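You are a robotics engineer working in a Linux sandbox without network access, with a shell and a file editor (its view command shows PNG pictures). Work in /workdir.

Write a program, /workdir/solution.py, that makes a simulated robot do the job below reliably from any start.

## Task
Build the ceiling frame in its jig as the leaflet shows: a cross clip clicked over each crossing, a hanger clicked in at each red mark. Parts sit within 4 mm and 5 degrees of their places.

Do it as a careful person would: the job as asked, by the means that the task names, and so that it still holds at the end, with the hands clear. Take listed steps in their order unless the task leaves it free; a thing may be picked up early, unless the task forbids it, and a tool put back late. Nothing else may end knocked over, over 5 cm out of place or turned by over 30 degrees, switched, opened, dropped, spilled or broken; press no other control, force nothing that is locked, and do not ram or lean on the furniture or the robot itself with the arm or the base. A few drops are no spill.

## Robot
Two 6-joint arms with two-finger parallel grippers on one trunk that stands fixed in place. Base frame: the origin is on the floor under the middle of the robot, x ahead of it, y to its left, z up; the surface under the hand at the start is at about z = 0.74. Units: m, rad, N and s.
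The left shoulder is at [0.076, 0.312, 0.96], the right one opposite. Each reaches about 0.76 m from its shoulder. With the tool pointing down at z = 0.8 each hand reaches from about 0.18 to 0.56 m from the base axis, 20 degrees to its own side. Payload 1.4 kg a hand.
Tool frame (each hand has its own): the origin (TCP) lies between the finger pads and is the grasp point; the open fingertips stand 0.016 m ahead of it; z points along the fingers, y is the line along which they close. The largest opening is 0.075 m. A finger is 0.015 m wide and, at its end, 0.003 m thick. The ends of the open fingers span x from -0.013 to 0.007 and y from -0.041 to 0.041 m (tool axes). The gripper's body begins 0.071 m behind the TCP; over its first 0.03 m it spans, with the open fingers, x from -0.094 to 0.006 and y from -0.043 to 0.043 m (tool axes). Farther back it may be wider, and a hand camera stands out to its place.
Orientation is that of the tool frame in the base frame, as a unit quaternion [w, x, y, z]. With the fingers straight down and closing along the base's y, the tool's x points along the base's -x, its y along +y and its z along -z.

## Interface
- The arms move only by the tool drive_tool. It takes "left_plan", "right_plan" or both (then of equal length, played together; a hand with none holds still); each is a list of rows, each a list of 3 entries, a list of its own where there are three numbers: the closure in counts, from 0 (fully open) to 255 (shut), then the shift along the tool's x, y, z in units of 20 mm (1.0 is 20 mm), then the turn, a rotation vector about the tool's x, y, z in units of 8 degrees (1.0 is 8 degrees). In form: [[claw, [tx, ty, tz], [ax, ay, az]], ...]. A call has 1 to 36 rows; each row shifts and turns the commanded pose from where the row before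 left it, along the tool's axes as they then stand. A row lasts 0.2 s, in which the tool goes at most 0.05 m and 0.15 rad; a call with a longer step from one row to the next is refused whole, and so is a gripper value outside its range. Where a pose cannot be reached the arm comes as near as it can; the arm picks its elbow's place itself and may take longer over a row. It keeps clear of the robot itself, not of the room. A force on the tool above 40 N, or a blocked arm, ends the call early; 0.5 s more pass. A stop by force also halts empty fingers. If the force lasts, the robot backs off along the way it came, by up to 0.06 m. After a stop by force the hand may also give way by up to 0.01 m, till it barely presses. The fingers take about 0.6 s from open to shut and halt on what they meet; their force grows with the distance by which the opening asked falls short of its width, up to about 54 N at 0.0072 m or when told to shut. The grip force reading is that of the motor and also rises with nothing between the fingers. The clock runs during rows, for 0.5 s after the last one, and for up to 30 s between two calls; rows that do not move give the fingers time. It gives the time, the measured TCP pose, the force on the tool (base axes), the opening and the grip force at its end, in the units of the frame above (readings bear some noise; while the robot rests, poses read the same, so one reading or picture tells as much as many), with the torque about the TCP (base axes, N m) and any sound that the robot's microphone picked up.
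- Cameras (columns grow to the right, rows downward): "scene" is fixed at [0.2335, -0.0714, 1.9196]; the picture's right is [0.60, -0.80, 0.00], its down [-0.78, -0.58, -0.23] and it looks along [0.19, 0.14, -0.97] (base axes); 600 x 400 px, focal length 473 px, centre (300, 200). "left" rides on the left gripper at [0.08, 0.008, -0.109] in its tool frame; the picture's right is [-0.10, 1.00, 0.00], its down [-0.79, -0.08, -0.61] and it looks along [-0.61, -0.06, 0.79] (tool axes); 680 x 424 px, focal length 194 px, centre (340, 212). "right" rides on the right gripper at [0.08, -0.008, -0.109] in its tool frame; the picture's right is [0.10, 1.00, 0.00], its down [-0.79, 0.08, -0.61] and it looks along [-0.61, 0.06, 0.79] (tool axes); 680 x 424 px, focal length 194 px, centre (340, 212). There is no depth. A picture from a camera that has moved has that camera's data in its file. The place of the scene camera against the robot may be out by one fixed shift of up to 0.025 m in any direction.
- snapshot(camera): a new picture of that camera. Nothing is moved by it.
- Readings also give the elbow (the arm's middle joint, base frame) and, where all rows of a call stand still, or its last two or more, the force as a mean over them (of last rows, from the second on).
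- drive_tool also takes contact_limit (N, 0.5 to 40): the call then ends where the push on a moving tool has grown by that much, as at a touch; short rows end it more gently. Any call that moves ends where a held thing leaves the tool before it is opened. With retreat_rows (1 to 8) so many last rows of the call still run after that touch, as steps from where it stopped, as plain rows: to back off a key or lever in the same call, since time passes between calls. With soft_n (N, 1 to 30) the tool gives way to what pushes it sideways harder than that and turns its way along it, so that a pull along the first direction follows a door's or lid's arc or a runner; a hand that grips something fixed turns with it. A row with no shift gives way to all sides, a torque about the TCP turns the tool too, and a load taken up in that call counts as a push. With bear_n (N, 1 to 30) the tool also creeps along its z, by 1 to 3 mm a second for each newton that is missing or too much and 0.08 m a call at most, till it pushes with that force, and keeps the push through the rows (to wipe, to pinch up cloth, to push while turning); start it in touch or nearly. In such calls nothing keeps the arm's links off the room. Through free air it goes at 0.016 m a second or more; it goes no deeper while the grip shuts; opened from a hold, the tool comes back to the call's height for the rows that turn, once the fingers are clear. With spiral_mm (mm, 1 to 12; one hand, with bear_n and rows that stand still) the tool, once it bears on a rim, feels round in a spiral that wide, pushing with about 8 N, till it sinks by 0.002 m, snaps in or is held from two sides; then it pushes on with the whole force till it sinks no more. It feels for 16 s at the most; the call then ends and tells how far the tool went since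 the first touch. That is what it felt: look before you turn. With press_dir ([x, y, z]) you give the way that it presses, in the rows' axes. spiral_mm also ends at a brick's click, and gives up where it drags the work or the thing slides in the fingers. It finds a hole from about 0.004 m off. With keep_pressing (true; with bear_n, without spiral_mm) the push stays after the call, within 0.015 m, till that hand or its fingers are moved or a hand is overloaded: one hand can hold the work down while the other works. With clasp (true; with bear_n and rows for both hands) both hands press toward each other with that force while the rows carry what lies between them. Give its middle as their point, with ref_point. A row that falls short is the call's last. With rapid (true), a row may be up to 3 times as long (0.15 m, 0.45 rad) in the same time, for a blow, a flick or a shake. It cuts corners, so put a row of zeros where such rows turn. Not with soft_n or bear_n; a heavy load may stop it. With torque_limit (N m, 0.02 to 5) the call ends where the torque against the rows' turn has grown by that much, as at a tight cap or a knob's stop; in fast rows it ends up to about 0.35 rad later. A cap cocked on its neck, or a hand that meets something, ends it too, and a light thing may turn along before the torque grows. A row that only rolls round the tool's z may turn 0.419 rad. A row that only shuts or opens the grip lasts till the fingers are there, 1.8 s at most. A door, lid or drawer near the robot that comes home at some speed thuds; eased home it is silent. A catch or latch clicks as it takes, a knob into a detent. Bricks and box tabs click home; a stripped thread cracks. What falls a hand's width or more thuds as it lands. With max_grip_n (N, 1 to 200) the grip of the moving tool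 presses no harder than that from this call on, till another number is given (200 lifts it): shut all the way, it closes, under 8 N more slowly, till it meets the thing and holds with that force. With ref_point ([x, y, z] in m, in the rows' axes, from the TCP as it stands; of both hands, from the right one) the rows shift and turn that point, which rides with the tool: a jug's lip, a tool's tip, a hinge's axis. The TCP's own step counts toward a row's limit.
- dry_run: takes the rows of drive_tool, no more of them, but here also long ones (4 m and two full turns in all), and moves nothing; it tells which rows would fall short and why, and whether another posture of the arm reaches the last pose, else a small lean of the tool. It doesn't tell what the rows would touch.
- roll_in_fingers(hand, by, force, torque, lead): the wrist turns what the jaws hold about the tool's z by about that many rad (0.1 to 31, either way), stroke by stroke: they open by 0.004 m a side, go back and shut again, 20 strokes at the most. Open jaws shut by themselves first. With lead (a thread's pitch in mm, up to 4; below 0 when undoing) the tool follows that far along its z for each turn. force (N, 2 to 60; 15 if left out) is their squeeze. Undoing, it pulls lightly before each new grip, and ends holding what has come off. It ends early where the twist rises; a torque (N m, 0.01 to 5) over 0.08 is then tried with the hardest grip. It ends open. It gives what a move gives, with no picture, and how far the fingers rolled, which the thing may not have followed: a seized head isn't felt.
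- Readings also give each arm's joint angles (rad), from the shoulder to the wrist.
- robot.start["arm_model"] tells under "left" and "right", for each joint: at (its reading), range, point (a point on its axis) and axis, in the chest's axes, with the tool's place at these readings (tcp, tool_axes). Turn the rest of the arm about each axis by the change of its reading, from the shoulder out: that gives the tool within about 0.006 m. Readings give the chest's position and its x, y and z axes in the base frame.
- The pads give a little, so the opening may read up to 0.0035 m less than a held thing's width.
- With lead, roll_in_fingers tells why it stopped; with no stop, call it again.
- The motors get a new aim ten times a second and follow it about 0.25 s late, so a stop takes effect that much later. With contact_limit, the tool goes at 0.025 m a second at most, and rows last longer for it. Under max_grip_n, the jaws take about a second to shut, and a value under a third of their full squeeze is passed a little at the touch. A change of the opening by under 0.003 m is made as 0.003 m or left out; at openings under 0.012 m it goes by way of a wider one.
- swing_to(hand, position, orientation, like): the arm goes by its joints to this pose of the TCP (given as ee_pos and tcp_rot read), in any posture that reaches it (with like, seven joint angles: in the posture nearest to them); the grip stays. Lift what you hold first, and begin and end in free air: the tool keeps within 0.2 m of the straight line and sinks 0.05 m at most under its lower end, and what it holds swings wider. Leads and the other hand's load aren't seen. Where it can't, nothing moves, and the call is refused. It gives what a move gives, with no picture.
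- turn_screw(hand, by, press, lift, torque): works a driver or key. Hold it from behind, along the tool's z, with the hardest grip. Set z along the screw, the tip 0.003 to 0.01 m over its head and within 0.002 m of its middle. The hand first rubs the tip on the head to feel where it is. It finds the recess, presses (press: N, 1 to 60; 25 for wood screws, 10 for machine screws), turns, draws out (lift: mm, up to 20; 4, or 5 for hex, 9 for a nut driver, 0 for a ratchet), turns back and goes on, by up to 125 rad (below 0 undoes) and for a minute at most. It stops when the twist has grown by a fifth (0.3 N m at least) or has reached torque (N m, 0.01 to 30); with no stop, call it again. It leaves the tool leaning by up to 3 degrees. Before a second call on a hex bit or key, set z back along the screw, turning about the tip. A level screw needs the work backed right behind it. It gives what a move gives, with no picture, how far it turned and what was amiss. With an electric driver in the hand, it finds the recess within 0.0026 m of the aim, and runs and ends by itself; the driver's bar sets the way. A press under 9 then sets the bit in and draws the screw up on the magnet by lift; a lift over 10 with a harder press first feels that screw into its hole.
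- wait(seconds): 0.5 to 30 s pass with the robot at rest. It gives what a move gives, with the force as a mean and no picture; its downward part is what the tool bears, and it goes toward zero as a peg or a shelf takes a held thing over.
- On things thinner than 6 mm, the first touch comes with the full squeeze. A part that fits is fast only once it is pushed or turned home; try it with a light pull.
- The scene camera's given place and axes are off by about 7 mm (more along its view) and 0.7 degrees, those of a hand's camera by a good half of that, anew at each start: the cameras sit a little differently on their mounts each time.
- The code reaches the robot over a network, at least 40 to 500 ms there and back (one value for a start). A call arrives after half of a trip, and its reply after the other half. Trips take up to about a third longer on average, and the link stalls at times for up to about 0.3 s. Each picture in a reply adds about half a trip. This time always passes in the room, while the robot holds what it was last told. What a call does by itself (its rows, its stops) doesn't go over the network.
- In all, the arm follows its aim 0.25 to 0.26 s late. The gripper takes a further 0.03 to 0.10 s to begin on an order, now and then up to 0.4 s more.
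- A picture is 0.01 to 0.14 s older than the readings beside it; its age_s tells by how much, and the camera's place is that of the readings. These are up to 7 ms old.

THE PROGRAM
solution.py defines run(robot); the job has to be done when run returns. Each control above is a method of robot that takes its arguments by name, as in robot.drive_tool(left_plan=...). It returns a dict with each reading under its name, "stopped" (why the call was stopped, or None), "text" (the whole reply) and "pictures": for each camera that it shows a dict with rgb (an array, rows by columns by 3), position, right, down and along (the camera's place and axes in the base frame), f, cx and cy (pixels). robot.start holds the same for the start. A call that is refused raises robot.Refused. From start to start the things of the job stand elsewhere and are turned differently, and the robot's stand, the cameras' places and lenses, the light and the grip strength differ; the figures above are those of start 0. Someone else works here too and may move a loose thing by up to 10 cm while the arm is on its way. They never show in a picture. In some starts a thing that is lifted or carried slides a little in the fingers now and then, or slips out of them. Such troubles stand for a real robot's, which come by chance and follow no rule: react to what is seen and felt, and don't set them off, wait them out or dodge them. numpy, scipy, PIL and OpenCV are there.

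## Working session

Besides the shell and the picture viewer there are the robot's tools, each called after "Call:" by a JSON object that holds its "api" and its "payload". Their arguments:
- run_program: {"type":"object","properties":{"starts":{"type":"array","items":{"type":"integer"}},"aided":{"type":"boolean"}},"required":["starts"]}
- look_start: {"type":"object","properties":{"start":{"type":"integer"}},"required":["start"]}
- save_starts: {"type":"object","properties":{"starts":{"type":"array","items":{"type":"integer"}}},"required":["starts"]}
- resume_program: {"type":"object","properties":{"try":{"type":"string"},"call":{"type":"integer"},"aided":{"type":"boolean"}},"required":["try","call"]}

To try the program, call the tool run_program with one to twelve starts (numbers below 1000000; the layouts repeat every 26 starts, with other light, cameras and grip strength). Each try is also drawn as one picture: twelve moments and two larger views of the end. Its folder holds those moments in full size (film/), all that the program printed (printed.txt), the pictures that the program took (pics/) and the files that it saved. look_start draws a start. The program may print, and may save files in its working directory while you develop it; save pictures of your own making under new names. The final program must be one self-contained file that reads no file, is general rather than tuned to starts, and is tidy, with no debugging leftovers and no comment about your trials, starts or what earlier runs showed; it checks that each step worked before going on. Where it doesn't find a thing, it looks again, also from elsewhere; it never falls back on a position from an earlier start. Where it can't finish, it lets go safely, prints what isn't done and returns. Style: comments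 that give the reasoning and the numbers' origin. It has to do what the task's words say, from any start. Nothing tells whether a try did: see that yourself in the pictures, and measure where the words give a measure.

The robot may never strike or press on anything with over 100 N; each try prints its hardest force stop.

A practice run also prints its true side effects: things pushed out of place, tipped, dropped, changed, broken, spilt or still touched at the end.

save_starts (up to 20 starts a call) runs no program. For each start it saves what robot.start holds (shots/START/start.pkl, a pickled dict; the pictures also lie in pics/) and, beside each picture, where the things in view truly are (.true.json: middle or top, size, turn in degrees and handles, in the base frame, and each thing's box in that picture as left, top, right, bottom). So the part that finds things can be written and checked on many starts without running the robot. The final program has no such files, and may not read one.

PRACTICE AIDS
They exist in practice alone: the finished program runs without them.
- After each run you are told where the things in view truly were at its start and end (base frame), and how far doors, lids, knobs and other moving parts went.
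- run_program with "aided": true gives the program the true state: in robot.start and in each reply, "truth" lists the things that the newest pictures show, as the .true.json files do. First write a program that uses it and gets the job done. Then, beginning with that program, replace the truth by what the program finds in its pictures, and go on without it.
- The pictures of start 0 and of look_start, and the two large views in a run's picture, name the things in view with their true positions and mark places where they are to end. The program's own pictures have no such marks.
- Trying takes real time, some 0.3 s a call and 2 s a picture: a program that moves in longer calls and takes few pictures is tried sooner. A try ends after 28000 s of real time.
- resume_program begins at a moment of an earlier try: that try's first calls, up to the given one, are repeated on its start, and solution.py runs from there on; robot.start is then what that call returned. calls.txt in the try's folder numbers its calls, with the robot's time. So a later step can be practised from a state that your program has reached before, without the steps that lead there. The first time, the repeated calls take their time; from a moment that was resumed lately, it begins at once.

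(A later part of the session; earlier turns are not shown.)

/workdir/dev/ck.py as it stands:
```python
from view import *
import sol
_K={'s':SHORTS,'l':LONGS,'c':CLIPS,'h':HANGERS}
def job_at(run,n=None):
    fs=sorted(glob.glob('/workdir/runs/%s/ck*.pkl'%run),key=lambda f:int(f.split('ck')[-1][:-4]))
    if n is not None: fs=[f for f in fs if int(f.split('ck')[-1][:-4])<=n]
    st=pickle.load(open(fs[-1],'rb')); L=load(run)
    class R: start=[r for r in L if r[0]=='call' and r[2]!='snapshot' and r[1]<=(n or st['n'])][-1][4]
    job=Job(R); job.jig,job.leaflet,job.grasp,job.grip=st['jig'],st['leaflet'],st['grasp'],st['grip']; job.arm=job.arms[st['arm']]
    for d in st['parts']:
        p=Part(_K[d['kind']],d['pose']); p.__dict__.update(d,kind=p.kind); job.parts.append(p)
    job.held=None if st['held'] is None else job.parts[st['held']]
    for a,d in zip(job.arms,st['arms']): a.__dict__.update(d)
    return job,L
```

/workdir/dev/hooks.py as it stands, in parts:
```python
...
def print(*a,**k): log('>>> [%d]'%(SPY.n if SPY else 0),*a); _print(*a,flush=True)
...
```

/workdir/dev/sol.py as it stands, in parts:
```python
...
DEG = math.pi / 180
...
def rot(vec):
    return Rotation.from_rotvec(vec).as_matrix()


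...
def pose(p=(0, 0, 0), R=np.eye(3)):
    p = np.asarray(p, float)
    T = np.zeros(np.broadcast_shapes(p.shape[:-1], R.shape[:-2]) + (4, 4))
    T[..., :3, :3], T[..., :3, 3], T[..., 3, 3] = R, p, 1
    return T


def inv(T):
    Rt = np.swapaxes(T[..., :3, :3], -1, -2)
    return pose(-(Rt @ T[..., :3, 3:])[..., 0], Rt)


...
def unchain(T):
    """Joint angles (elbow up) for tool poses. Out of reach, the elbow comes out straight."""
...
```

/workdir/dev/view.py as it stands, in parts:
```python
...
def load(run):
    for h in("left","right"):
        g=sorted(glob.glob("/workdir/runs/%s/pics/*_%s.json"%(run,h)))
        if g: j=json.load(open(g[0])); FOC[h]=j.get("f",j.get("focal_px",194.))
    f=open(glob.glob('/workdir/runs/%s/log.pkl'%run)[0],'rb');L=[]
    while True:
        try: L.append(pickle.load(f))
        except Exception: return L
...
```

Call:
{"api": "run_program", "payload": {"starts": [62,53,57,26,54,58,37,34,42,73]}}

```text
start 62: the program ran to its end; ended at 1761 s after 893 calls; force stops 0; side effects: none; picture: runs/019_start62/film.png
truly, at the start (base frame, m): short ceiling channel middle [0.418, 0.375, 0.749], turned 2.0 degrees; short ceiling channel middle [0.459, 0.488, 0.749], turned 4.0 degrees; short ceiling channel middle [0.447, 0.638, 0.749], turned 38.0 degrees; long ceiling channel middle [0.458, -0.118, 0.749], turned 2.0 degrees; long ceiling channel middle [0.44, -0.213, 0.749], turned 4.0 degrees; gold cross clip middle [0.613, 0.395, 0.755], turned 53.0 degrees; gold cross clip middle [0.634, 0.246, 0.755], turned 164.0 degrees; gold cross clip middle [0.622, 0.172, 0.755], turned 0.0 degrees; gold cross clip middle [0.655, 0.04, 0.755], turned 172.0 degrees; gold cross clip middle [0.657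, -0.028, 0.755], turned 44.0 degrees; gold cross clip middle [0.785, -0.103, 0.755], turned -102.0 degrees; ceiling hanger middle [0.322, -0.334, 0.753], turned 162.0 degrees; ceiling hanger middle [0.465, -0.308, 0.753], turned -18.0 degrees; ceiling hanger middle [0.569, -0.346, 0.753], turned 131.0 degrees; ceiling hanger middle [0.665, -0.275, 0.792], turned -117.0 degrees
truly, at the end (base frame, m): short ceiling channel middle [0.435, 0.001, 0.761], turned 0.0 degrees; short ceiling channel middle [0.435, 0.125, 0.761], turned 0.0 degrees; short ceiling channel middle [0.434, 0.251, 0.761], turned 0.0 degrees; long ceiling channel middle [0.495, 0.126, 0.779], turned -90.0 degrees; long ceiling channel middle [0.374, 0.124, 0.779], turned 90.0 degrees; gold cross clip middle [0.375, 0.001, 0.775], turned -1.0 degrees; gold cross clip middle [0.375, 0.125, 0.775], turned 0.0 degrees; gold cross clip middle [0.374, 0.251, 0.775], turned 0.0 degrees; gold cross clip middle [0.495, 0.125, 0.775], turned 180.0 degrees; gold cross clip middle [0.494, 0.251, 0.775], turned 0.0 degrees; gold cross clip middle [0.495, 0.001, 0.775], turned 0.0 degrees; ceiling hanger middle [0.374, 0.187, 0.825], turned -90.0 degrees; ceiling hanger middle [0.375, 0.062, 0.825], turned -90.0 degrees; ceiling hanger middle [0.495, 0.063, 0.825], turned -89.0 degrees; ceiling hanger middle [0.495, 0.188, 0.825], turned -89.0 degrees
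Trouble: a clip does not go in
Trouble: a clip does not go in
The frame is built.

start 53: the program ran to its end; ended at 1287 s after 608 calls; force stops 0; side effects: none; picture: runs/019_start53/film.png
truly, at the start (base frame, m): short ceiling channel middle [0.5, 0.309, 0.749], turned 176.0 degrees; short ceiling channel middle [0.446, 0.419, 0.749], turned 171.0 degrees; short ceiling channel middle [0.486, 0.548, 0.749], turned -169.0 degrees; long ceiling channel middle [0.444, -0.178, 0.749], turned 2.0 degrees; long ceiling channel middle [0.47, -0.272, 0.749], turned -3.0 degrees; gold cross clip middle [0.635, 0.448, 0.755], turned 87.0 degrees; gold cross clip middle [0.622, 0.22, 0.755], turned -53.0 degrees; gold cross clip middle [0.641, 0.112, 0.755], turned -2.0 degrees; gold cross clip middle [0.668, 0.04, 0.755], turned 20.0 degrees; gold cross clip middle [0.658, -0.035, 0.755], turned -127.0 degrees; gold cross clip middle [0.671, -0.132, 0.755], turned -41.0 degrees; ceiling hanger middle [0.282, -0.384, 0.753], turned -106.0 degrees; ceiling hanger middle [0.374, -0.397, 0.753], turned 88.0 degrees; ceiling hanger middle [0.456, -0.397, 0.753], turned 22.0 degrees; ceiling hanger middle [0.681, -0.377, 0.753], turned 129.0 degrees
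truly, at the end (base frame, m): short ceiling channel middle [0.435, -0.049, 0.761], turned -180.0 degrees; short ceiling channel middle [0.435, 0.075, 0.761], turned -180.0 degrees; short ceiling channel middle [0.435, 0.201, 0.761], turned -180.0 degrees; long ceiling channel middle [0.375, 0.076, 0.779], turned 90.0 degrees; long ceiling channel middle [0.495, 0.075, 0.779], turned 90.0 degrees; gold cross clip middle [0.375, -0.049, 0.775], turned 0.0 degrees; gold cross clip middle [0.375, 0.075, 0.775], turned -180.0 degrees; gold cross clip middle [0.375, 0.201, 0.775], turned -1.0 degrees; gold cross clip middle [0.495, 0.201, 0.775], turned 0.0 degrees; gold cross clip middle [0.495, -0.049, 0.775], turned 1.0 degrees; gold cross clip middle [0.495, 0.075, 0.775], turned -1.0 degrees; ceiling hanger middle [0.495, 0.138, 0.825], turned -90.0 degrees; ceiling hanger middle [0.495, 0.013, 0.825], turned -90.0 degrees; ceiling hanger middle [0.375, 0.138, 0.825], turned 90.0 degrees; ceiling hanger middle [0.375, 0.013, 0.825], turned -90.0 degrees
Trouble: a clip is not where it was
The frame is built.

start 57: the program ran to its end; ended at 1571 s after 755 calls; force stops 0; side effects: none; picture: runs/019_start57/film.png
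truly, at the start (base frame, m): short ceiling channel middle [0.427, 0.269, 0.749], turned -4.0 degrees; short ceiling channel middle [0.462, 0.347, 0.749], turned 0.0 degrees; short ceiling channel middle [0.512, 0.512, 0.749], turned -174.0 degrees; long ceiling channel middle [0.516, -0.219, 0.749], turned 2.0 degrees; long ceiling channel middle [0.486, -0.317, 0.749], turned -179.0 degrees; gold cross clip middle [0.631, 0.293, 0.755], turned -18.0 degrees; gold cross clip middle [0.631, 0.166, 0.755], turned 154.0 degrees; gold cross clip middle [0.66, 0.082, 0.755], turned 163.0 degrees; gold cross clip middle [0.646, -0.022, 0.755], turned 15.0 degrees; gold cross clip middle [0.681, -0.114, 0.755], turned -96.0 degrees; gold cross clip middle [0.606, -0.13, 0.755], turned 114.0 degrees; ceiling hanger middle [0.344, -0.466, 0.753], turned 76.0 degrees; ceiling hanger middle [0.392, -0.428, 0.753], turned -119.0 degrees; ceiling hanger middle [0.52, -0.398, 0.753], turned -14.0 degrees; ceiling hanger middle [0.59, -0.482, 0.753], turned 178.0 degrees
truly, at the end (base frame, m): short ceiling channel middle [0.435, -0.099, 0.761], turned 0.0 degrees; short ceiling channel middle [0.435, 0.15, 0.761], turned 0.0 degrees; short ceiling channel middle [0.435, 0.026, 0.761], turned -180.0 degrees; long ceiling channel middle [0.495, 0.026, 0.779], turned 90.0 degrees; long ceiling channel middle [0.375, 0.025, 0.779], turned -90.0 degrees; gold cross clip middle [0.375, 0.026, 0.775], turned -1.0 degrees; gold cross clip middle [0.375, 0.15, 0.775], turned 0.0 degrees; gold cross clip middle [0.495, 0.15, 0.775], turned 180.0 degrees; gold cross clip middle [0.495, 0.026, 0.775], turned -179.0 degrees; gold cross clip middle [0.495, -0.099, 0.775], turned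 1.0 degrees; gold cross clip middle [0.375, -0.099, 0.775], turned -179.0 degrees; ceiling hanger middle [0.495, 0.088, 0.825], turned 90.0 degrees; ceiling hanger middle [0.375, -0.037, 0.825], turned 90.0 degrees; ceiling hanger middle [0.374, 0.088, 0.825], turned -90.0 degrees; ceiling hanger middle [0.495, -0.037, 0.825], turned -91.0 degrees
Trouble: a short channel is not where it was
Trouble: a hanger does not go in
Trouble: stopped in row 29 (right hand): the held thing left the tool; the commanded pose is now the measured one
The frame is built.

start 26: the program ran to its end; ended at 1524 s after 721 calls; force stops 0; side effects: none; picture: runs/019_start26/film.png
truly, at the start (base frame, m): short ceiling channel middle [0.415, 0.362, 0.749], turned 2.0 degrees; short ceiling channel middle [0.547, 0.457, 0.749], turned 4.0 degrees; short ceiling channel middle [0.397, 0.575, 0.749], turned -23.0 degrees; long ceiling channel middle [0.453, -0.115, 0.749], turned 172.0 degrees; long ceiling channel middle [0.443, -0.219, 0.749], turned -5.0 degrees; gold cross clip middle [0.613, 0.366, 0.755], turned -84.0 degrees; gold cross clip middle [0.641, 0.269, 0.755], turned -32.0 degrees; gold cross clip middle [0.64, 0.163, 0.755], turned 19.0 degrees; gold cross clip middle [0.63, 0.09, 0.755], turned 16.0 degrees; gold cross clip middle [0.636, -0.009, 0.755], turned 3.0 degrees; gold cross clip middle [0.734, -0.083, 0.755], turned -179.0 degrees; ceiling hanger middle [0.358, -0.317, 0.753], turned -167.0 degrees; ceiling hanger middle [0.409, -0.419, 0.753], turned -138.0 degrees; ceiling hanger middle [0.469, -0.387, 0.753], turned 80.0 degrees; ceiling hanger middle [0.722, -0.264, 0.753], turned 28.0 degrees
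truly, at the end (base frame, m): short ceiling channel middle [0.435, 0.126, 0.761], turned 0.0 degrees; short ceiling channel middle [0.435, 0.25, 0.761], turned 0.0 degrees; short ceiling channel middle [0.435, 0.0, 0.761], turned 0.0 degrees; long ceiling channel middle [0.495, 0.126, 0.779], turned 90.0 degrees; long ceiling channel middle [0.375, 0.125, 0.779], turned 90.0 degrees; gold cross clip middle [0.375, 0.0, 0.775], turned 179.0 degrees; gold cross clip middle [0.375, 0.126, 0.775], turned 0.0 degrees; gold cross clip middle [0.375, 0.25, 0.775], turned 179.0 degrees; gold cross clip middle [0.495, 0.25, 0.775], turned -179.0 degrees; gold cross clip middle [0.495, 0.126, 0.775], turned 0.0 degrees; gold cross clip middle [0.495, 0.0, 0.775], turned 0.0 degrees; ceiling hanger middle [0.375, 0.063, 0.825], turned 90.0 degrees; ceiling hanger middle [0.495, 0.188, 0.825], turned -91.0 degrees; ceiling hanger middle [0.495, 0.063, 0.825], turned -90.0 degrees; ceiling hanger middle [0.375, 0.188, 0.825], turned -91.0 degrees
Trouble: a short channel is not where it was
Trouble: a short channel is not where it was
Trouble: a short channel is not where it was
Trouble: stopped in row 7 (left hand): the held thing left the tool; the commanded pose is now the measured one
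Trouble: the hand does not get to its place
The frame is built.

start 54: the program ran to its end; ended at 1132 s after 580 calls; force stops 0; side effects: none; picture: runs/019_start54/film.png
truly, at the start (base frame, m): short ceiling channel middle [0.414, 0.39, 0.749], turned -1.0 degrees; short ceiling channel middle [0.451, 0.46, 0.749], turned 0.0 degrees; short ceiling channel middle [0.423, 0.627, 0.749], turned -69.0 degrees; long ceiling channel middle [0.452, -0.11, 0.749], turned 1.0 degrees; long ceiling channel middle [0.451, -0.2, 0.749], turned -2.0 degrees; gold cross clip middle [0.646, 0.379, 0.755], turned 11.0 degrees; gold cross clip middle [0.671, 0.265, 0.755], turned -2.0 degrees; gold cross clip middle [0.67, 0.162, 0.755], turned 167.0 degrees; gold cross clip middle [0.631, 0.069, 0.755], turned 98.0 degrees; gold cross clip middle [0.648, -0.012, 0.755], turned 79.0 degrees; gold cross clip middle [0.701, -0.141, 0.755], turned -53.0 degrees; ceiling hanger middle [0.353, -0.312, 0.753], turned 149.0 degrees; ceiling hanger middle [0.457, -0.354, 0.753], turned -147.0 degrees; ceiling hanger middle [0.496, -0.28, 0.753], turned 10.0 degrees; ceiling hanger middle [0.635, -0.331, 0.753], turned -100.0 degrees
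truly, at the end (base frame, m): short ceiling channel middle [0.435, 0.125, 0.761], turned 0.0 degrees; short ceiling channel middle [0.435, 0.25, 0.761], turned 0.0 degrees; short ceiling channel middle [0.435, 0.0, 0.761], turned 180.0 degrees; long ceiling channel middle [0.495, 0.126, 0.779], turned -90.0 degrees; long ceiling channel middle [0.375, 0.125, 0.779], turned 90.0 degrees; gold cross clip middle [0.375, 0.0, 0.775], turned 180.0 degrees; gold cross clip middle [0.375, 0.125, 0.775], turned 179.0 degrees; gold cross clip middle [0.495, 0.251, 0.775], turned 0.0 degrees; gold cross clip middle [0.375, 0.25, 0.775], turned -1.0 degrees; gold cross clip middle [0.495, 0.0, 0.775], turned -1.0 degrees; gold cross clip middle [0.495, 0.125, 0.775], turned 0.0 degrees; ceiling hanger middle [0.495, 0.188, 0.825], turned -89.0 degrees; ceiling hanger middle [0.495, 0.063, 0.825], turned -89.0 degrees; ceiling hanger middle [0.375, 0.187, 0.825], turned 91.0 degrees; ceiling hanger middle [0.375, 0.062, 0.825], turned -90.0 degrees
Trouble: stopped in row 17 (left hand): the held thing left the tool; the commanded pose is now the measured one
Trouble: stopped in row 25 (left hand): the held thing left the tool; the commanded pose is now the measured one
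The frame is built.

start 58: the program ran to its end; ended at 1163 s after 605 calls; force stops 0; side effects: none; picture: runs/019_start58/film.png
truly, at the start (base frame, m): short ceiling channel middle [0.428, 0.387, 0.749], turned 2.0 degrees; short ceiling channel middle [0.438, 0.457, 0.749], turned -1.0 degrees; short ceiling channel middle [0.605, 0.622, 0.749], turned 116.0 degrees; long ceiling channel middle [0.495, -0.134, 0.749], turned -3.0 degrees; long ceiling channel middle [0.437, -0.214, 0.749], turned 3.0 degrees; gold cross clip middle [0.665, 0.345, 0.755], turned -114.0 degrees; gold cross clip middle [0.623, 0.245, 0.755], turned -87.0 degrees; gold cross clip middle [0.669, 0.182, 0.755], turned 3.0 degrees; gold cross clip middle [0.641, 0.091, 0.755], turned 53.0 degrees; gold cross clip middle [0.674, -0.02, 0.755], turned 10.0 degrees; gold cross clip middle [0.594, -0.054, 0.755], turned -100.0 degrees; ceiling hanger middle [0.31, -0.306, 0.753], turned -150.0 degrees; ceiling hanger middle [0.315, -0.382, 0.753], turned -99.0 degrees; ceiling hanger middle [0.448, -0.358, 0.753], turned 76.0 degrees; ceiling hanger middle [0.552, -0.325, 0.753], turned 159.0 degrees
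truly, at the end (base frame, m): short ceiling channel middle [0.435, 0.125, 0.761], turned 0.0 degrees; short ceiling channel middle [0.434, 0.251, 0.761], turned 0.0 degrees; short ceiling channel middle [0.435, 0.001, 0.761], turned 0.0 degrees; long ceiling channel middle [0.494, 0.126, 0.779], turned -90.0 degrees; long ceiling channel middle [0.374, 0.124, 0.779], turned 90.0 degrees; gold cross clip middle [0.374, 0.251, 0.775], turned 180.0 degrees; gold cross clip middle [0.375, 0.001, 0.775], turned 180.0 degrees; gold cross clip middle [0.495, 0.125, 0.775], turned 0.0 degrees; gold cross clip middle [0.495, 0.001, 0.775], turned -1.0 degrees; gold cross clip middle [0.494, 0.251, 0.775], turned 0.0 degrees; gold cross clip middle [0.375, 0.125, 0.775], turned 179.0 degrees; ceiling hanger middle [0.374, 0.187, 0.825], turned 91.0 degrees; ceiling hanger middle [0.374, 0.062, 0.825], turned 90.0 degrees; ceiling hanger middle [0.495, 0.063, 0.825], turned -89.0 degrees; ceiling hanger middle [0.494, 0.188, 0.825], turned -89.0 degrees
The frame is built.

start 37: the program ran to its end; ended at 841 s after 506 calls; force stops 1, the hardest at 69 N; side effects: none; picture: runs/019_start37/film.png
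truly, at the start (base frame, m): short ceiling channel middle [0.452, 0.259, 0.749], turned 1.0 degrees; short ceiling channel middle [0.52, 0.346, 0.749], turned 3.0 degrees; short ceiling channel middle [0.508, 0.491, 0.749], turned -24.0 degrees; long ceiling channel middle [0.465, -0.225, 0.749], turned -1.0 degrees; long ceiling channel middle [0.449, -0.299, 0.749], turned 0.0 degrees; gold cross clip middle [0.687, 0.293, 0.755], turned 135.0 degrees; gold cross clip middle [0.645, 0.203, 0.755], turned -44.0 degrees; gold cross clip middle [0.674, 0.013, 0.755], turned -81.0 degrees; gold cross clip middle [0.625, 0.09, 0.755], turned -98.0 degrees; gold cross clip middle [0.669, -0.107, 0.755], turned 169.0 degrees; gold cross clip middle [0.631, -0.175, 0.755], turned -3.0 degrees; ceiling hanger middle [0.335, -0.38, 0.753], turned -17.0 degrees; ceiling hanger middle [0.401, -0.443, 0.753], turned 154.0 degrees; ceiling hanger middle [0.498, -0.434, 0.753], turned -119.0 degrees; ceiling hanger middle [0.644, -0.417, 0.753], turned 36.0 degrees
truly, at the end (base frame, m): short ceiling channel middle [0.436, 0.025, 0.761], turned 0.0 degrees; short ceiling channel middle [0.436, -0.1, 0.761], turned 0.0 degrees; short ceiling channel middle [0.436, 0.149, 0.761], turned 0.0 degrees; long ceiling channel middle [0.496, 0.024, 0.779], turned 90.0 degrees; long ceiling channel middle [0.376, 0.025, 0.779], turned 90.0 degrees; gold cross clip middle [0.496, 0.15, 0.775], turned -1.0 degrees; gold cross clip middle [0.376, 0.149, 0.775], turned 180.0 degrees; gold cross clip middle [0.521, 0.384, 0.755], turned 130.0 degrees; gold cross clip middle [0.376, -0.1, 0.775], turned 179.0 degrees; gold cross clip middle [0.496, -0.1, 0.775], turned 0.0 degrees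; gold cross clip middle [0.376, 0.025, 0.775], turned -179.0 degrees; ceiling hanger middle [0.335, -0.38, 0.753], turned -17.0 degrees; ceiling hanger middle [0.401, -0.443, 0.753], turned 154.0 degrees; ceiling hanger middle [0.498, -0.434, 0.753], turned -119.0 degrees; ceiling hanger middle [0.644, -0.417, 0.753], turned 36.0 degrees
Trouble: stopped in row 4 (left hand): the force on the tool passed its limit at 69 N (the readings are from after the stop); the commanded pose is now the measured one
Trouble: stopped in row 26 (left hand): the arm was blocked; the commanded pose is now the measured one
Trouble: the arm can't go there
Trouble: the arm can't go there
Trouble: the arm can't go there
Trouble: the arm can't go there
Trouble: the arm can't go there
Trouble: the arm can't go there
Trouble: the arm can't go there
Trouble: the arm can't go there
Trouble: the arm can't go there
Trouble: the arm can't go there
Trouble: the arm can't go there
Trouble: the arm can't go there
Trouble: the arm can't go there
Trouble: the arm can't go there
Trouble: the arm can't go there
Trouble: the arm can't go there
Trouble: the arm can't go there
Trouble: the arm can't go there
Trouble: the arm can't go there
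Trouble: the arm can't go there
Trouble: the arm can't go there
Trouble: the arm can't go there
Trouble: the arm can't go there
Trouble: the arm can't go there
Trouble: the arm can't go there
Trouble: the arm can't go there
Trouble: the arm can't go there
Trouble: the arm can't go there
Trouble: the arm can't go there
Trouble: the arm can't go there
Trouble: the arm can't go there
Trouble: the arm can't go there
Trouble: the arm can't go there
Trouble: the arm can't go there
Trouble: the arm can't go there
Trouble: the arm can't go there
Trouble: the arm can't go there
Trouble: the arm can't go there
Trouble: the arm can't go there
Trouble: the arm can't go there
Trouble: the arm can't go there
Not done: 1 x clip missing in the frame.
Not done: 2 x hanger missing in the frame.
Not done: 2 x hanger missing in the frame.

start 34: the program ran to its end; ended at 1185 s after 591 calls; force stops 0; side effects: none; picture: runs/019_start34/film.png
truly, at the start (base frame, m): short ceiling channel middle [0.396, 0.387, 0.749], turned 0.0 degrees; short ceiling channel middle [0.41, 0.481, 0.749], turned -6.0 degrees; short ceiling channel middle [0.492, 0.586, 0.749], turned -177.0 degrees; long ceiling channel middle [0.448, -0.108, 0.749], turned -2.0 degrees; long ceiling channel middle [0.538, -0.211, 0.749], turned -2.0 degrees; gold cross clip middle [0.62, 0.412, 0.755], turned 135.0 degrees; gold cross clip middle [0.647, 0.297, 0.755], turned 52.0 degrees; gold cross clip middle [0.679, 0.22, 0.755], turned 160.0 degrees; gold cross clip middle [0.666, 0.132, 0.755], turned 112.0 degrees; gold cross clip middle [0.649, 0.04, 0.755], turned -66.0 degrees; gold cross clip middle [0.665, -0.073, 0.755], turned 134.0 degrees; ceiling hanger middle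 [0.348, -0.369, 0.753], turned -8.0 degrees; ceiling hanger middle [0.498, -0.31, 0.792], turned -115.0 degrees; ceiling hanger middle [0.439, -0.33, 0.753], turned 89.0 degrees; ceiling hanger middle [0.563, -0.361, 0.753], turned -95.0 degrees
truly, at the end (base frame, m): short ceiling channel middle [0.435, 0.25, 0.761], turned 0.0 degrees; short ceiling channel middle [0.435, 0.124, 0.761], turned 0.0 degrees; short ceiling channel middle [0.435, 0.0, 0.761], turned -180.0 degrees; long ceiling channel middle [0.495, 0.126, 0.779], turned -90.0 degrees; long ceiling channel middle [0.375, 0.124, 0.779], turned 90.0 degrees; gold cross clip middle [0.375, 0.0, 0.775], turned 1.0 degrees; gold cross clip middle [0.375, 0.124, 0.775], turned -1.0 degrees; gold cross clip middle [0.375, 0.25, 0.775], turned -1.0 degrees; gold cross clip middle [0.495, 0.251, 0.775], turned 0.0 degrees; gold cross clip middle [0.495, 0.0, 0.775], turned 1.0 degrees; gold cross clip middle [0.495, 0.124, 0.775], turned -180.0 degrees; ceiling hanger middle [0.375, 0.062, 0.825], turned 90.0 degrees; ceiling hanger middle [0.495, 0.188, 0.825], turned -90.0 degrees; ceiling hanger middle [0.495, 0.063, 0.825], turned -90.0 degrees; ceiling hanger middle [0.375, 0.187, 0.825], turned -90.0 degrees
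The frame is built.

start 42: the program ran to its end; ended at 1063 s after 584 calls; force stops 0; side effects: none; picture: runs/019_start42/film.png
truly, at the start (base frame, m): short ceiling channel middle [0.453, 0.368, 0.749], turned 4.0 degrees; short ceiling channel middle [0.488, 0.489, 0.749], turned -5.0 degrees; short ceiling channel middle [0.475, 0.579, 0.749], turned -7.0 degrees; long ceiling channel middle [0.465, -0.134, 0.749], turned -1.0 degrees; long ceiling channel middle [0.555, -0.272, 0.749], turned 178.0 degrees; gold cross clip middle [0.649, 0.382, 0.755], turned -94.0 degrees; gold cross clip middle [0.639, 0.255, 0.755], turned -6.0 degrees; gold cross clip middle [0.669, 0.182, 0.755], turned 61.0 degrees; gold cross clip middle [0.674, 0.085, 0.755], turned -29.0 degrees; gold cross clip middle [0.633, 0.007, 0.755], turned -96.0 degrees; gold cross clip middle [0.641, -0.062, 0.755], turned -17.0 degrees; ceiling hanger middle [0.296, -0.256, 0.753], turned -1.0 degrees; ceiling hanger middle [0.332, -0.371, 0.753], turned -140.0 degrees; ceiling hanger middle [0.445, -0.386, 0.753], turned 73.0 degrees; ceiling hanger middle [0.635, -0.405, 0.753], turned 141.0 degrees
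truly, at the end (base frame, m): short ceiling channel middle [0.435, 0.0, 0.761], turned 0.0 degrees; short ceiling channel middle [0.435, 0.125, 0.761], turned 0.0 degrees; short ceiling channel middle [0.435, 0.251, 0.761], turned 0.0 degrees; long ceiling channel middle [0.375, 0.124, 0.779], turned 90.0 degrees; long ceiling channel middle [0.495, 0.125, 0.779], turned -90.0 degrees; gold cross clip middle [0.375, 0.0, 0.775], turned 179.0 degrees; gold cross clip middle [0.375, 0.124, 0.775], turned -180.0 degrees; gold cross clip middle [0.375, 0.251, 0.775], turned 0.0 degrees; gold cross clip middle [0.495, 0.251, 0.775], turned -180.0 degrees; gold cross clip middle [0.495, 0.0, 0.775], turned 1.0 degrees; gold cross clip middle [0.495, 0.125, 0.775], turned -1.0 degrees; ceiling hanger middle [0.375, 0.187, 0.825], turned -90.0 degrees; ceiling hanger middle [0.495, 0.063, 0.825], turned -90.0 degrees; ceiling hanger middle [0.375, 0.062, 0.825], turned -90.0 degrees; ceiling hanger middle [0.495, 0.188, 0.825], turned 90.0 degrees
The frame is built.

start 73: the program ran to its end; ended at 1407 s after 680 calls; force stops 0; side effects: none; picture: runs/019_start73/film.png
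truly, at the start (base frame, m): short ceiling channel middle [0.428, 0.367, 0.749], turned -2.0 degrees; short ceiling channel middle [0.447, 0.448, 0.749], turned -2.0 degrees; short ceiling channel middle [0.42, 0.626, 0.749], turned 82.0 degrees; long ceiling channel middle [0.45, -0.121, 0.749], turned -4.0 degrees; long ceiling channel middle [0.473, -0.202, 0.749], turned 1.0 degrees; gold cross clip middle [0.638, 0.323, 0.755], turned -18.0 degrees; gold cross clip middle [0.668, 0.256, 0.755], turned 158.0 degrees; gold cross clip middle [0.665, 0.166, 0.755], turned 22.0 degrees; gold cross clip middle [0.668, 0.09, 0.755], turned -90.0 degrees; gold cross clip middle [0.666, -0.043, 0.755], turned 124.0 degrees; gold cross clip middle [0.702, -0.198, 0.755], turned 110.0 degrees; ceiling hanger middle [0.381, -0.365, 0.753], turned 93.0 degrees; ceiling hanger middle [0.43, -0.284, 0.753], turned -20.0 degrees; ceiling hanger middle [0.551, -0.319, 0.753], turned 96.0 degrees; ceiling hanger middle [0.628, -0.3, 0.753], turned 45.0 degrees
truly, at the end (base frame, m): short ceiling channel middle [0.435, 0.251, 0.761], turned 0.0 degrees; short ceiling channel middle [0.435, 0.001, 0.761], turned 0.0 degrees; short ceiling channel middle [0.435, 0.125, 0.761], turned 0.0 degrees; long ceiling channel middle [0.495, 0.125, 0.779], turned -90.0 degrees; long ceiling channel middle [0.375, 0.126, 0.779], turned 90.0 degrees; gold cross clip middle [0.375, 0.001, 0.775], turned -1.0 degrees; gold cross clip middle [0.375, 0.125, 0.775], turned 0.0 degrees; gold cross clip middle [0.495, 0.251, 0.775], turned 0.0 degrees; gold cross clip middle [0.495, 0.001, 0.775], turned 179.0 degrees; gold cross clip middle [0.495, 0.125, 0.775], turned 179.0 degrees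; gold cross clip middle [0.375, 0.251, 0.775], turned -1.0 degrees; ceiling hanger middle [0.495, 0.063, 0.825], turned -90.0 degrees; ceiling hanger middle [0.375, 0.063, 0.825], turned -90.0 degrees; ceiling hanger middle [0.495, 0.188, 0.825], turned -90.0 degrees; ceiling hanger middle [0.375, 0.188, 0.825], turned 91.0 degrees
Trouble: stopped in row 1 (left hand): the held thing left the tool; the commanded pose is now the measured one
Trouble: stopped in row 1 (left hand): the held thing left the tool; the commanded pose is now the measured one
The frame is built.
```

```bash
cd /workdir; cat dev/lg.sh; grep -n "69 N" runs/019_start37/dev.txt | head -2; n=$(grep -n "69 N" runs/019_start37/dev.txt | head -1 | cut -d: -f1); sed -n "$((n-28)),$((n+22))p" runs/019_start37/dev.txt | cut -c1-260
```

```text
#!/bin/bash
# lg.sh RUN from to [pattern to drop]  : compact log between call numbers
awk -v a=$2 -v b=$3 '{ if (match($0,/(#|call |\[)[0-9]+[] ]/)) { s=substr($0,RSTART,RLENGTH); gsub(/[^0-9]/,"",s); if ($0 ~ /^ *#|^==|^>>>|rim|light|^   F |^   \[/) n=s+0 } if (n>=a && n<=b) print }' /workdir/runs/$1/dev.txt | grep -v "^   [a-z]* \?[a-z]* 0\.[0-9][0-9] 0\.[0-9][0-9] " | grep -v "${4:-observe jig}" | sed -e 's/  */ /g' -e 's/\[ /[/g' -e 's/ \]/]/g' -e 's/real .*MB)//' -e 's/channel//' -e 's/sight_//' | cut -c1-170
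544:   [425] stopped in row 4 (left hand): the force on the tool passed its limit at 69 N (the readings are from after the stop); the commanded pose is now the measured one
545:>>> [425] Trouble: stopped in row 4 (left hand): the force on the tool passed its limit at 69 N (the readings are from after the stop); the commanded pose is now the measured one
      #410 sight_part clip sc 0.89 seen 0.61 odd 1.0 [-1.1 -0.6  0.4] [-0.2 -0.2 -0.4]
      #412 observe jig sc 0.82 seen 0.31 odd 0.9 [-0.1  0.1 -0.9] [0.1 0.1 0. ]
      #412 sight_part clip sc 0.86 seen 0.66 odd 1.3 [0.4 0.  0.4] [-0.1 -0.3 -0.2]
      #416 observe jig sc 0.80 seen 0.32 odd 1.6 [-0.6 -0.6 -0.5] [ 0.1  0.2 -0.1]
      #416 fit clip sc 0.88 seen 0.67 odd 1.1 [ 1.4 -0.7  0.6] [-0.3 -1.4  0.3]
      #416 fit clip sc 0.88 seen 0.67 odd 0.7 [ 1.4 -0.6  0.7] [-0.2 -1.6  0.5]
picked 0.051 [ 0.  -1.8 -1.2 -1.3 -0.7 -0.3]
== call 416 t 745 real 1279 (calls 1065 cpu 104, 282 MB): stepped, seated 10/15
to seat [60. -0. 20.] up 1.0 lean 6
      #418 observe jig sc 0.86 seen 0.17 odd 5.8 [ 2.4 -3.8  2.2] [-0.7  0.1  0.1]
      #418 fit clip sc 0.84 seen 0.67 odd 0.7 [0.1 0.2 0.2] [ 0.7 -0.8  0.3]
      #418 fit clip sc 0.84 seen 0.67 odd 0.6 [0.2 0.2 0.2] [ 0.7 -0.9  0.4]
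      #418 sight_part long channel sc 0.76 seen 0.40 odd 0.6 [ 0.5 -0.1 -0.1] [ 0.  -0.4  0.1]
      #418 sight_part short channel sc 0.82 seen 0.38 odd 0.9 [-0.5 -0.4 -0.5] [ 0.3 -0.5 -0.2]
  aim [-5.5  2.3  3.5  1.  -0.8 -0.1] worst 6.0 4.2 seat [-0.7 -0. ]
      #421 observe jig sc 0.89 seen 0.16 odd 1.9 [ 1.6 -0.1 -0.2] [ 0.1  0.  -0. ]
      #421 fit clip sc 0.87 seen 0.67 odd 0.5 [-0.1 -0.3 -0.5] [0.2 0.2 0.1]
      #421 fit clip sc 0.87 seen 0.67 odd 0.2 [-0.1 -0.4 -0.6] [0.2 0.2 0.2]
      #421 sight_part long channel sc 0.77 seen 0.40 odd 0.3 [ 0.2  0.1 -0.3] [0.  0.1 0. ]
      #421 sight_part short channel sc 0.84 seen 0.35 odd 0.3 [ 0.  -0.1 -0.2] [-0.3  0.1  0. ]
  aim [-1.  -1.1  3.9  0.1 -0.3  0.2] worst 1.6 4.1 seat [-0.5 -0.1]
      #424 observe jig sc 0.88 seen 0.16 odd 0.5 [-0.1  0.  -0.1] [-0.1  0.1  0. ]
      #424 fit clip sc 0.85 seen 0.67 odd 0.4 [-0.1 -0.3 -0.1] [-0.5  0.2 -0.1]
      #424 fit clip sc 0.85 seen 0.67 odd 0.2 [-0.2 -0.5 -0.2] [-0.6  0.3 -0.2]
      #424 sight_part long channel sc 0.77 seen 0.41 odd 0.2 [ 0.  -0.1  0.1] [-0.2 -0.3  0. ]
      #424 sight_part short channel sc 0.83 seen 0.34 odd 0.4 [-0.2  0.3  0.3] [ 0.3 -0.1  0.1]
  aim [-0.6 -0.2 -1.6 -0.5  0.4 -0.3] worst 0.7 1.9 seat [-0.5  0.2]
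== call 424 t 759 real 1304 (calls 1088 cpu 106, 282 MB): aimed, seated 10/15
   [425] stopped in row 4 (left hand): the force on the tool passed its limit at 69 N (the readings are from after the stop); the commanded pose is now the measured one
>>> [425] Trouble: stopped in row 4 (left hand): the force on the tool passed its limit at 69 N (the readings are from after the stop); the commanded pose is now the measured one
to stopover [  5. 361.   0.] up 1.0 lean 7
   [428] stopped in row 26 (left hand): the arm was blocked; the commanded pose is now the measured one
>>> [428] Trouble: stopped in row 26 (left hand): the arm was blocked; the commanded pose is now the measured one
   [430] left hand out of reach, approached as far as the arm can: row 1 (row 1: joint 3, 4 at its end (1 is at the shoulder); short by 0.007 m and 0.0 rad)
>>> [430] Trouble: the arm can't go there
   [432] left hand out of reach, approached as far as the arm can: row 1 (row 1: joint 3, 4 at its end (1 is at the shoulder); short by 0.006 m and 0.0 rad)
>>> [432] Trouble: the arm can't go there
   [434] left hand out of reach, approached as far as the arm can: row 1 (row 1: joint 3, 4 at its end (1 is at the shoulder); short by 0.006 m and 0.0 rad)
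>>> [434] Trouble: the arm can't go there
   [436] left hand out of reach, approached as far as the arm can: row 1 (row 1: joint 3, 4 at its end (1 is at the shoulder); short by 0.006 m and 0.0 rad)
>>> [436] Trouble: the arm can't go there
   [438] left hand out of reach, approached as far as the arm can: row 1 (row 1: joint 3, 4 at its end (1 is at the shoulder); short by 0.007 m and 0.0 rad)
>>> [438] Trouble: the arm can't go there
   [440] left hand out of reach, approached as far as the arm can: row 1 (row 1: joint 3, 4 at its end (1 is at the shoulder); short by 0.007 m and 0.0 rad)
>>> [440] Trouble: the arm can't go there
   [442] left hand out of reach, approached as far as the arm can: row 1 (row 1: joint 3, 4 at its end (1 is at the shoulder); short by 0.007 m and 0.0 rad)
>>> [442] Trouble: the arm can't go there
   [444] left hand out of reach, approached as far as the arm can: row 1 (row 1: joint 3, 4 at its end (1 is at the shoulder); short by 0.007 m and 0.0 rad)
>>> [444] Trouble: the arm can't go there
   [446] left hand out of reach, approached as far as the arm can: row 1 (row 1: joint 3, 4 at its end (1 is at the shoulder); short by 0.006 m and 0.0 rad)
>>> [446] Trouble: the arm can't go there
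```

View /workdir/runs/019_start37/film.png

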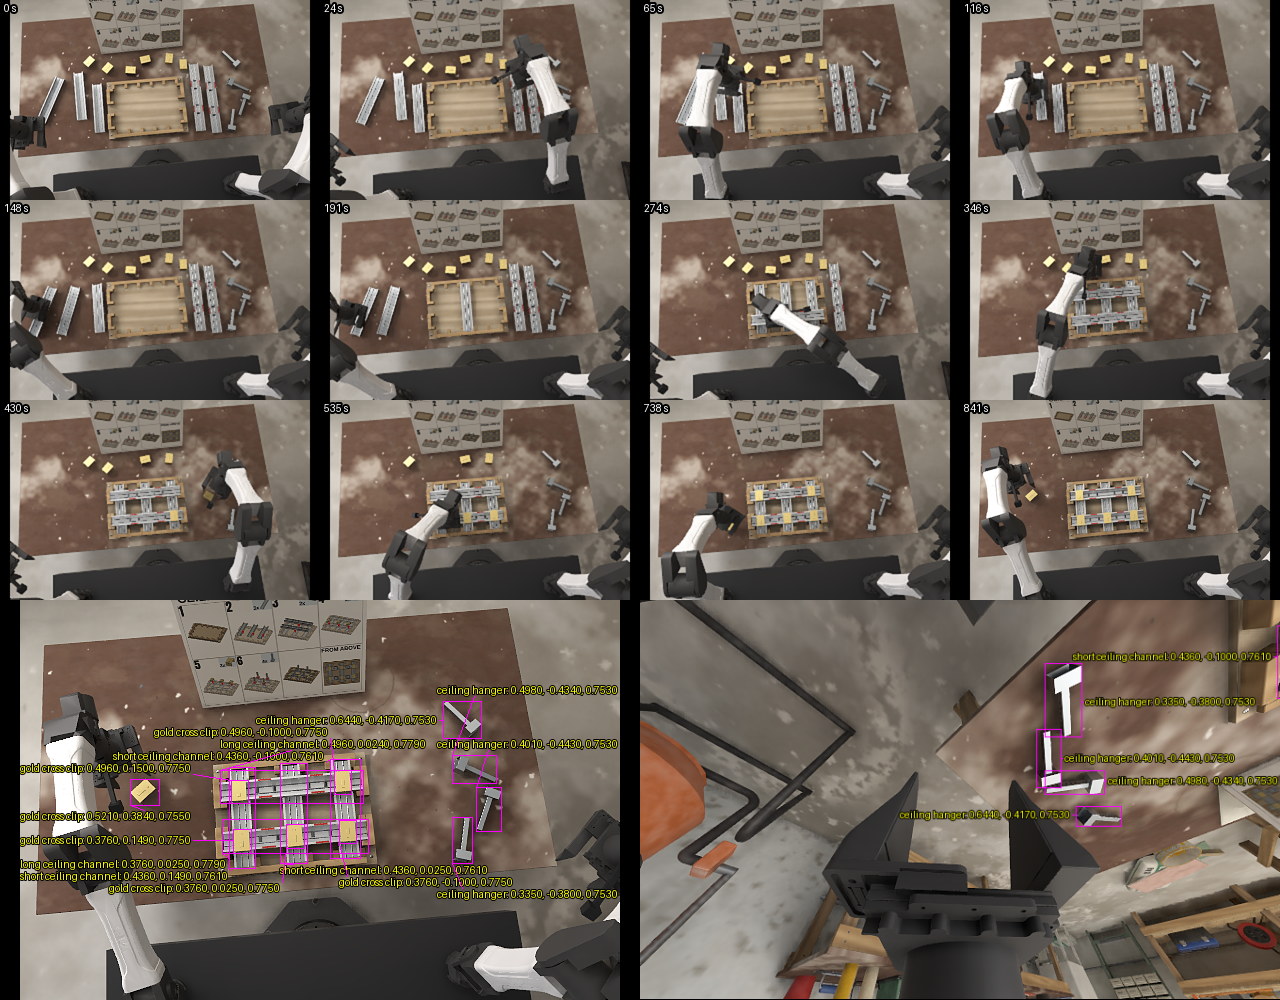

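```bash
cd /workdir/dev; export OMP_NUM_THREADS=1 OPENBLAS_NUM_THREADS=1; cat > t_j.py <<'E'
from ck import *
run,a,b=sys.argv[1],int(sys.argv[2]),int(sys.argv[3]); L=load(run)
for r in L:
    if r[0]=='call' and a<=r[1]<=b and r[2]=='drive_tool':
        k=list(r[3])[0]; h=k.split('_')[0]; o=r[4]; w,x,y,z=o[h+'_tcp_rot']
        T=pose(np.array(o[h+'_ee_pos'])-(.06,.3 if h=='left' else -.3,.96),Rotation.from_quat([x,y,z,w]).as_matrix())
        print(r[1],h,len(r[3][k]),'t %.1f'%o['t'],'pos',(np.array(o[h+'_ee_pos'])*1000).round(),'J',np.array(o[h+'_joint angles']),'mine',unchain(T),'F',np.array(o[h+'_force']).round(),(o['stopped'] or '')[:40])
E
python t_j.py 019_start37 415 434; python - <<'E'
import pickle
s=pickle.load(open('/workdir/shots/0/start.pkl','rb'))
for j in s['arm_model']['left']['joints'] if 'joints' in s['arm_model']['left'] else s['arm_model']['left'].items(): print(j)
E
```

```text
415 left 2 t 745.3 pos [358. 300. 802.] J [ 0.02  0.31  0.    2.22  0.44  1.45 -0.66] mine [-0.02  0.31  2.22  0.44  0.12  0.66] F [-0. -0. -1.] 
417 left 18 t 750.4 pos [488.  15. 834.] J [ 0.61  1.08  0.    0.74  1.18  1.43 -0.96] mine [-0.61  1.08  0.75  1.18  0.14  0.97] F [ 4. -3. -0.] 
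419 left 6 t 753.1 pos [495.  15. 828.] J [ 0.6   1.14  0.    0.66  1.21  1.41 -0.97] mine [-0.6   1.14  0.65  1.22  0.17  0.97] F [ 3. -2.  0.] 
420 left 6 t 754.9 pos [494.  13. 835.] J [ 0.6   1.12  0.    0.66  1.21  1.41 -0.97] mine [-0.6   1.13  0.66  1.22  0.16  0.97] F [0. 0. 1.] 
422 left 6 t 757.4 pos [494.  15. 830.] J [ 0.6   1.13  0.    0.67  1.2   1.4  -0.98] mine [-0.6   1.13  0.67  1.21  0.17  0.98] F [-3.  3. -0.] 
423 left 6 t 759.2 pos [495.  14. 829.] J [ 0.6   1.14  0.    0.65  1.22  1.4  -0.98] mine [-0.6   1.14  0.65  1.22  0.17  0.98] F [-2.  1. -1.] 
425 left 23 t 761.6 pos [495.   4. 806.] J [ 0.61  1.38  0.    0.26  1.38  1.41 -0.81] mine [-0.61  1.35  0.33  1.34  0.16  0.81] F [-8.  5.  9.] stopped in row 4 (left hand): the force 
426 left 1 t 762.5 pos [481.  14. 785.] J [ 0.61  1.46  0.    0.18  1.46  1.41 -0.81] mine [-0.61  1.42  0.28  1.41  0.16  0.81] F [-2.  1.  1.] 
427 left 5 t 764.1 pos [474.  17. 797.] J [ 0.61  1.52  0.    0.02  1.58  1.4  -0.83] mine [-0.61  1.31  0.45  1.36  0.17  0.83] F [-2.  1. -2.] 
428 left 26 t 771.3 pos [552. 410. 822.] J [-0.27  1.48  0.    0.01  1.55  1.49  0.29] mine [ 0.27  1.25  0.48  1.31  0.08 -0.29] F [-2. -1. -1.] stopped in row 26 (left hand): the arm w
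429 left 1 t 772.1 pos [552. 410. 822.] J [-0.27  1.48  0.    0.01  1.55  1.49  0.29] mine [ 0.27  1.25  0.48  1.31  0.08 -0.29] F [-1.  1. -1.] 
430 left 5 t 773.0 pos [552. 410. 822.] J [-0.27  1.48  0.    0.01  1.55  1.49  0.29] mine [ 0.27  1.25  0.49  1.31  0.08 -0.29] F [-2. -1. -1.] 
431 left 1 t 773.8 pos [552. 410. 822.] J [-0.27  1.48  0.    0.01  1.55  1.49  0.29] mine [ 0.27  1.25  0.49  1.31  0.08 -0.29] F [-3. -1. -1.] 
432 left 5 t 774.6 pos [552. 410. 822.] J [-0.27  1.48  0.    0.01  1.55  1.49  0.29] mine [ 0.27  1.25  0.49  1.31  0.08 -0.29] F [-2. -0. -0.] 
433 left 1 t 775.5 pos [552. 410. 822.] J [-0.27  1.48  0.    0.01  1.55  1.49  0.29] mine [ 0.27  1.25  0.49  1.31  0.08 -0.29] F [-2. -1. -1.] 
434 left 5 t 776.3 pos [552. 410. 822.] J [-0.27  1.48  0.    0.01  1.55  1.49  0.29] mine [ 0.27  1.25  0.49  1.31  0.08 -0.29] F [-3. -0. -1.] 
('at', [-0.64385, 0.07383, 0.0, 1.79141, 1.26659, 1.58336, -0.64054])
('range', [[-2.58309, 3.01942], [-1.53589, 2.05949], [0.0, 0.0], [0.03491, 3.05433], [-1.53589, 1.53589], [0.03491, 3.10669], [-2.05949, 2.05949]])
('point', [[0.06, 0.3, -0.0409], [0.076, 0.312, 0.0], [0.076, 0.312, 0.0], [0.0916, 0.3237, 0.2633], [0.293, 0.4749, 0.2496], [0.3252, 0.499, 0.1759], [0.2936, 0.4759, 0.1403]])
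('axis', [[0.0, 0.0, -1.0], [-0.6002, 0.7998, 0.0], [0.0, 0.0, 0.0], [-0.6002, 0.7998, 0.0], [-0.6002, 0.7998, 0.0], [0.7998, 0.6002, 0.0096], [-0.0001, -0.0157, 0.9999]])
('slides', [False, False, False, False, False, False, False])
('tcp', [0.2496, 0.4778, 0.0093])
('tool_axes', [[-1.0, -0.0033, -0.0002], [-0.0033, 0.9999, 0.0157], [0.0001, 0.0157, -0.9999]])
```

```bash
cd /workdir/dev; export OMP_NUM_THREADS=1 OPENBLAS_NUM_THREADS=1; cat > t_elbow.py <<'E'
from ck import *
for d in sorted(glob.glob('/workdir/runs/%s_*'%sys.argv[1])):
    run=d.split('/')[-1]; L=load(run); last=None; out=[]
    for r in L:
        if r[0]=='call' and r[2]=='drive_tool':
            k=list(r[3])[0]; h=k.split('_')[0]; o=r[4]; w,x,y,z=o[h+'_tcp_rot']
            T=pose(np.array(o[h+'_ee_pos'])-(.06,.3 if h=='left' else -.3,.96),Rotation.from_quat([x,y,z,w]).as_matrix())
            S=[T]
            for c,t,a in r[3][k][::-1]: S.append(S[-1]@inv(pose(np.array(t)*.02,rot(np.array(a)*8*DEG))))
            e=unchain(np.array(S))[:,2].min()
            if e<.58: out.append('%d%s(%d):%.2f'%(r[1],h[0],len(r[3][k]),e))
    job,_=job_at(run)
    print(run,'elbow err',[round(a.errors[5],3) for a in job.arms],[round(a.errors[11]*.3,3) for a in job.arms],' '.join(out[:14]))
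E
python t_elbow.py 019; python t_elbow.py 018
```

```text
019_start26 elbow err [np.float64(0.011), np.float64(-0.004)] [np.float64(0.005), np.float64(0.008)] 480r(14):0.49 482r(6):0.47 485r(5):0.45 486r(26):0.42 651r(7):0.57 652r(1):0.58 653r(22):0.55
019_start34 elbow err [np.float64(0.024), np.float64(0.006)] [np.float64(0.004), np.float64(0.011)] 397r(23):0.24 405r(22):0.51
019_start37 elbow err [np.float64(0.017), np.float64(0.002)] [np.float64(0.005), np.float64(0.017)] 425l(23):0.24 426l(1):0.28 427l(5):0.24 428l(26):0.24 429l(1):0.48 430l(5):0.24 431l(1):0.49 432l(5):0.24 433l(1):0.49 434l(5):0.24 435l(1):0.48 436l(5):0.24 437l(1):0.48 438l(5):0.24
019_start42 elbow err [np.float64(0.01), np.float64(0.004)] [np.float64(0.008), np.float64(0.005)] 401r(23):0.50 536r(1):0.56 537r(18):0.55
019_start53 elbow err [np.float64(0.01), np.float64(-0.008)] [np.float64(0.013), np.float64(0.009)] 306r(23):0.43 427r(23):0.56 453r(23):0.38
019_start54 elbow err [np.float64(0.013), np.float64(-0.002)] [np.float64(-0.003), np.float64(0.008)] 
019_start57 elbow err [np.float64(0.015), np.float64(0.001)] [np.float64(0.006), np.float64(0.002)] 373r(26):0.57 413r(23):0.24 421r(22):0.44 469r(26):0.31 479r(23):0.39 488r(10):0.49 489r(6):0.46 491r(23):0.52 492r(22):0.49 510r(11):0.54 511r(6):0.52 513r(10):0.56 527r(23):0.31 536r(10):0.57
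019_start58 elbow err [np.float64(0.015), np.float64(0.012)] [np.float64(0.002), np.float64(0.011)] 
019_start62 elbow err [np.float64(0.019), np.float64(-0.005)] [np.float64(-0.002), np.float64(0.004)] 515l(16):0.24 516l(7):0.24 518l(7):0.52 519l(6):0.57 521l(26):0.24 522l(22):0.36 529l(22):0.40 532l(16):0.24 533l(7):0.34 535l(7):0.55 537l(26):0.24 544l(2):0.56 545l(36):0.47 574l(23):0.24
019_start73 elbow err [np.float64(0.02), np.float64(-0.001)] [np.float64(0.0), np.float64(0.007)] 186l(23):0.24 465l(6):0.57 467l(23):0.57 475l(5):0.56 607r(8):0.55 608r(1):0.57 609r(21):0.58
018_start27 elbow err [np.float64(0.024), np.float64(-0.001)] [np.float64(-0.005), np.float64(0.005)] 306r(23):0.24
018_start28 elbow err [np.float64(0.009), np.float64(0.001)] [np.float64(0.005), np.float64(0.008)] 545r(22):0.56 552r(7):0.53 553r(1):0.54 554r(18):0.52
018_start31 elbow err [np.float64(0.021), np.float64(0.004)] [np.float64(-0.004), np.float64(0.002)] 80l(19):0.24 174l(27):0.58 183l(23):0.50 186l(27):0.50
018_start32 elbow err [np.float64(0.013), np.float64(0.014)] [np.float64(0.004), np.float64(0.008)] 157l(25):0.24
018_start36 elbow err [np.float64(0.014), np.float64(-0.004)] [np.float64(0.001), np.float64(0.002)] 763r(11):0.58
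018_start45 elbow err [np.float64(0.004), np.float64(0.029)] [np.float64(0.007), np.float64(-0.003)] 468r(23):0.57 554r(33):0.56
018_start46 elbow err [np.float64(0.003), np.float64(0.004)] [np.float64(0.006), np.float64(0.001)] 286l(23):0.55 326r(26):0.50 382l(23):0.24
018_start47 elbow err [np.float64(0.019), np.float64(0.001)] [np.float64(-0.002), np.float64(0.007)] 
018_start50 elbow err [np.float64(0.012), np.float64(0.006)] [np.float64(0.002), np.float64(0.01)] 
018_start51 elbow err [np.float64(0.013), np.float64(-0.007)] [np.float64(0.003), np.float64(0.01)] 295r(22):0.51 511r(23):0.52
```

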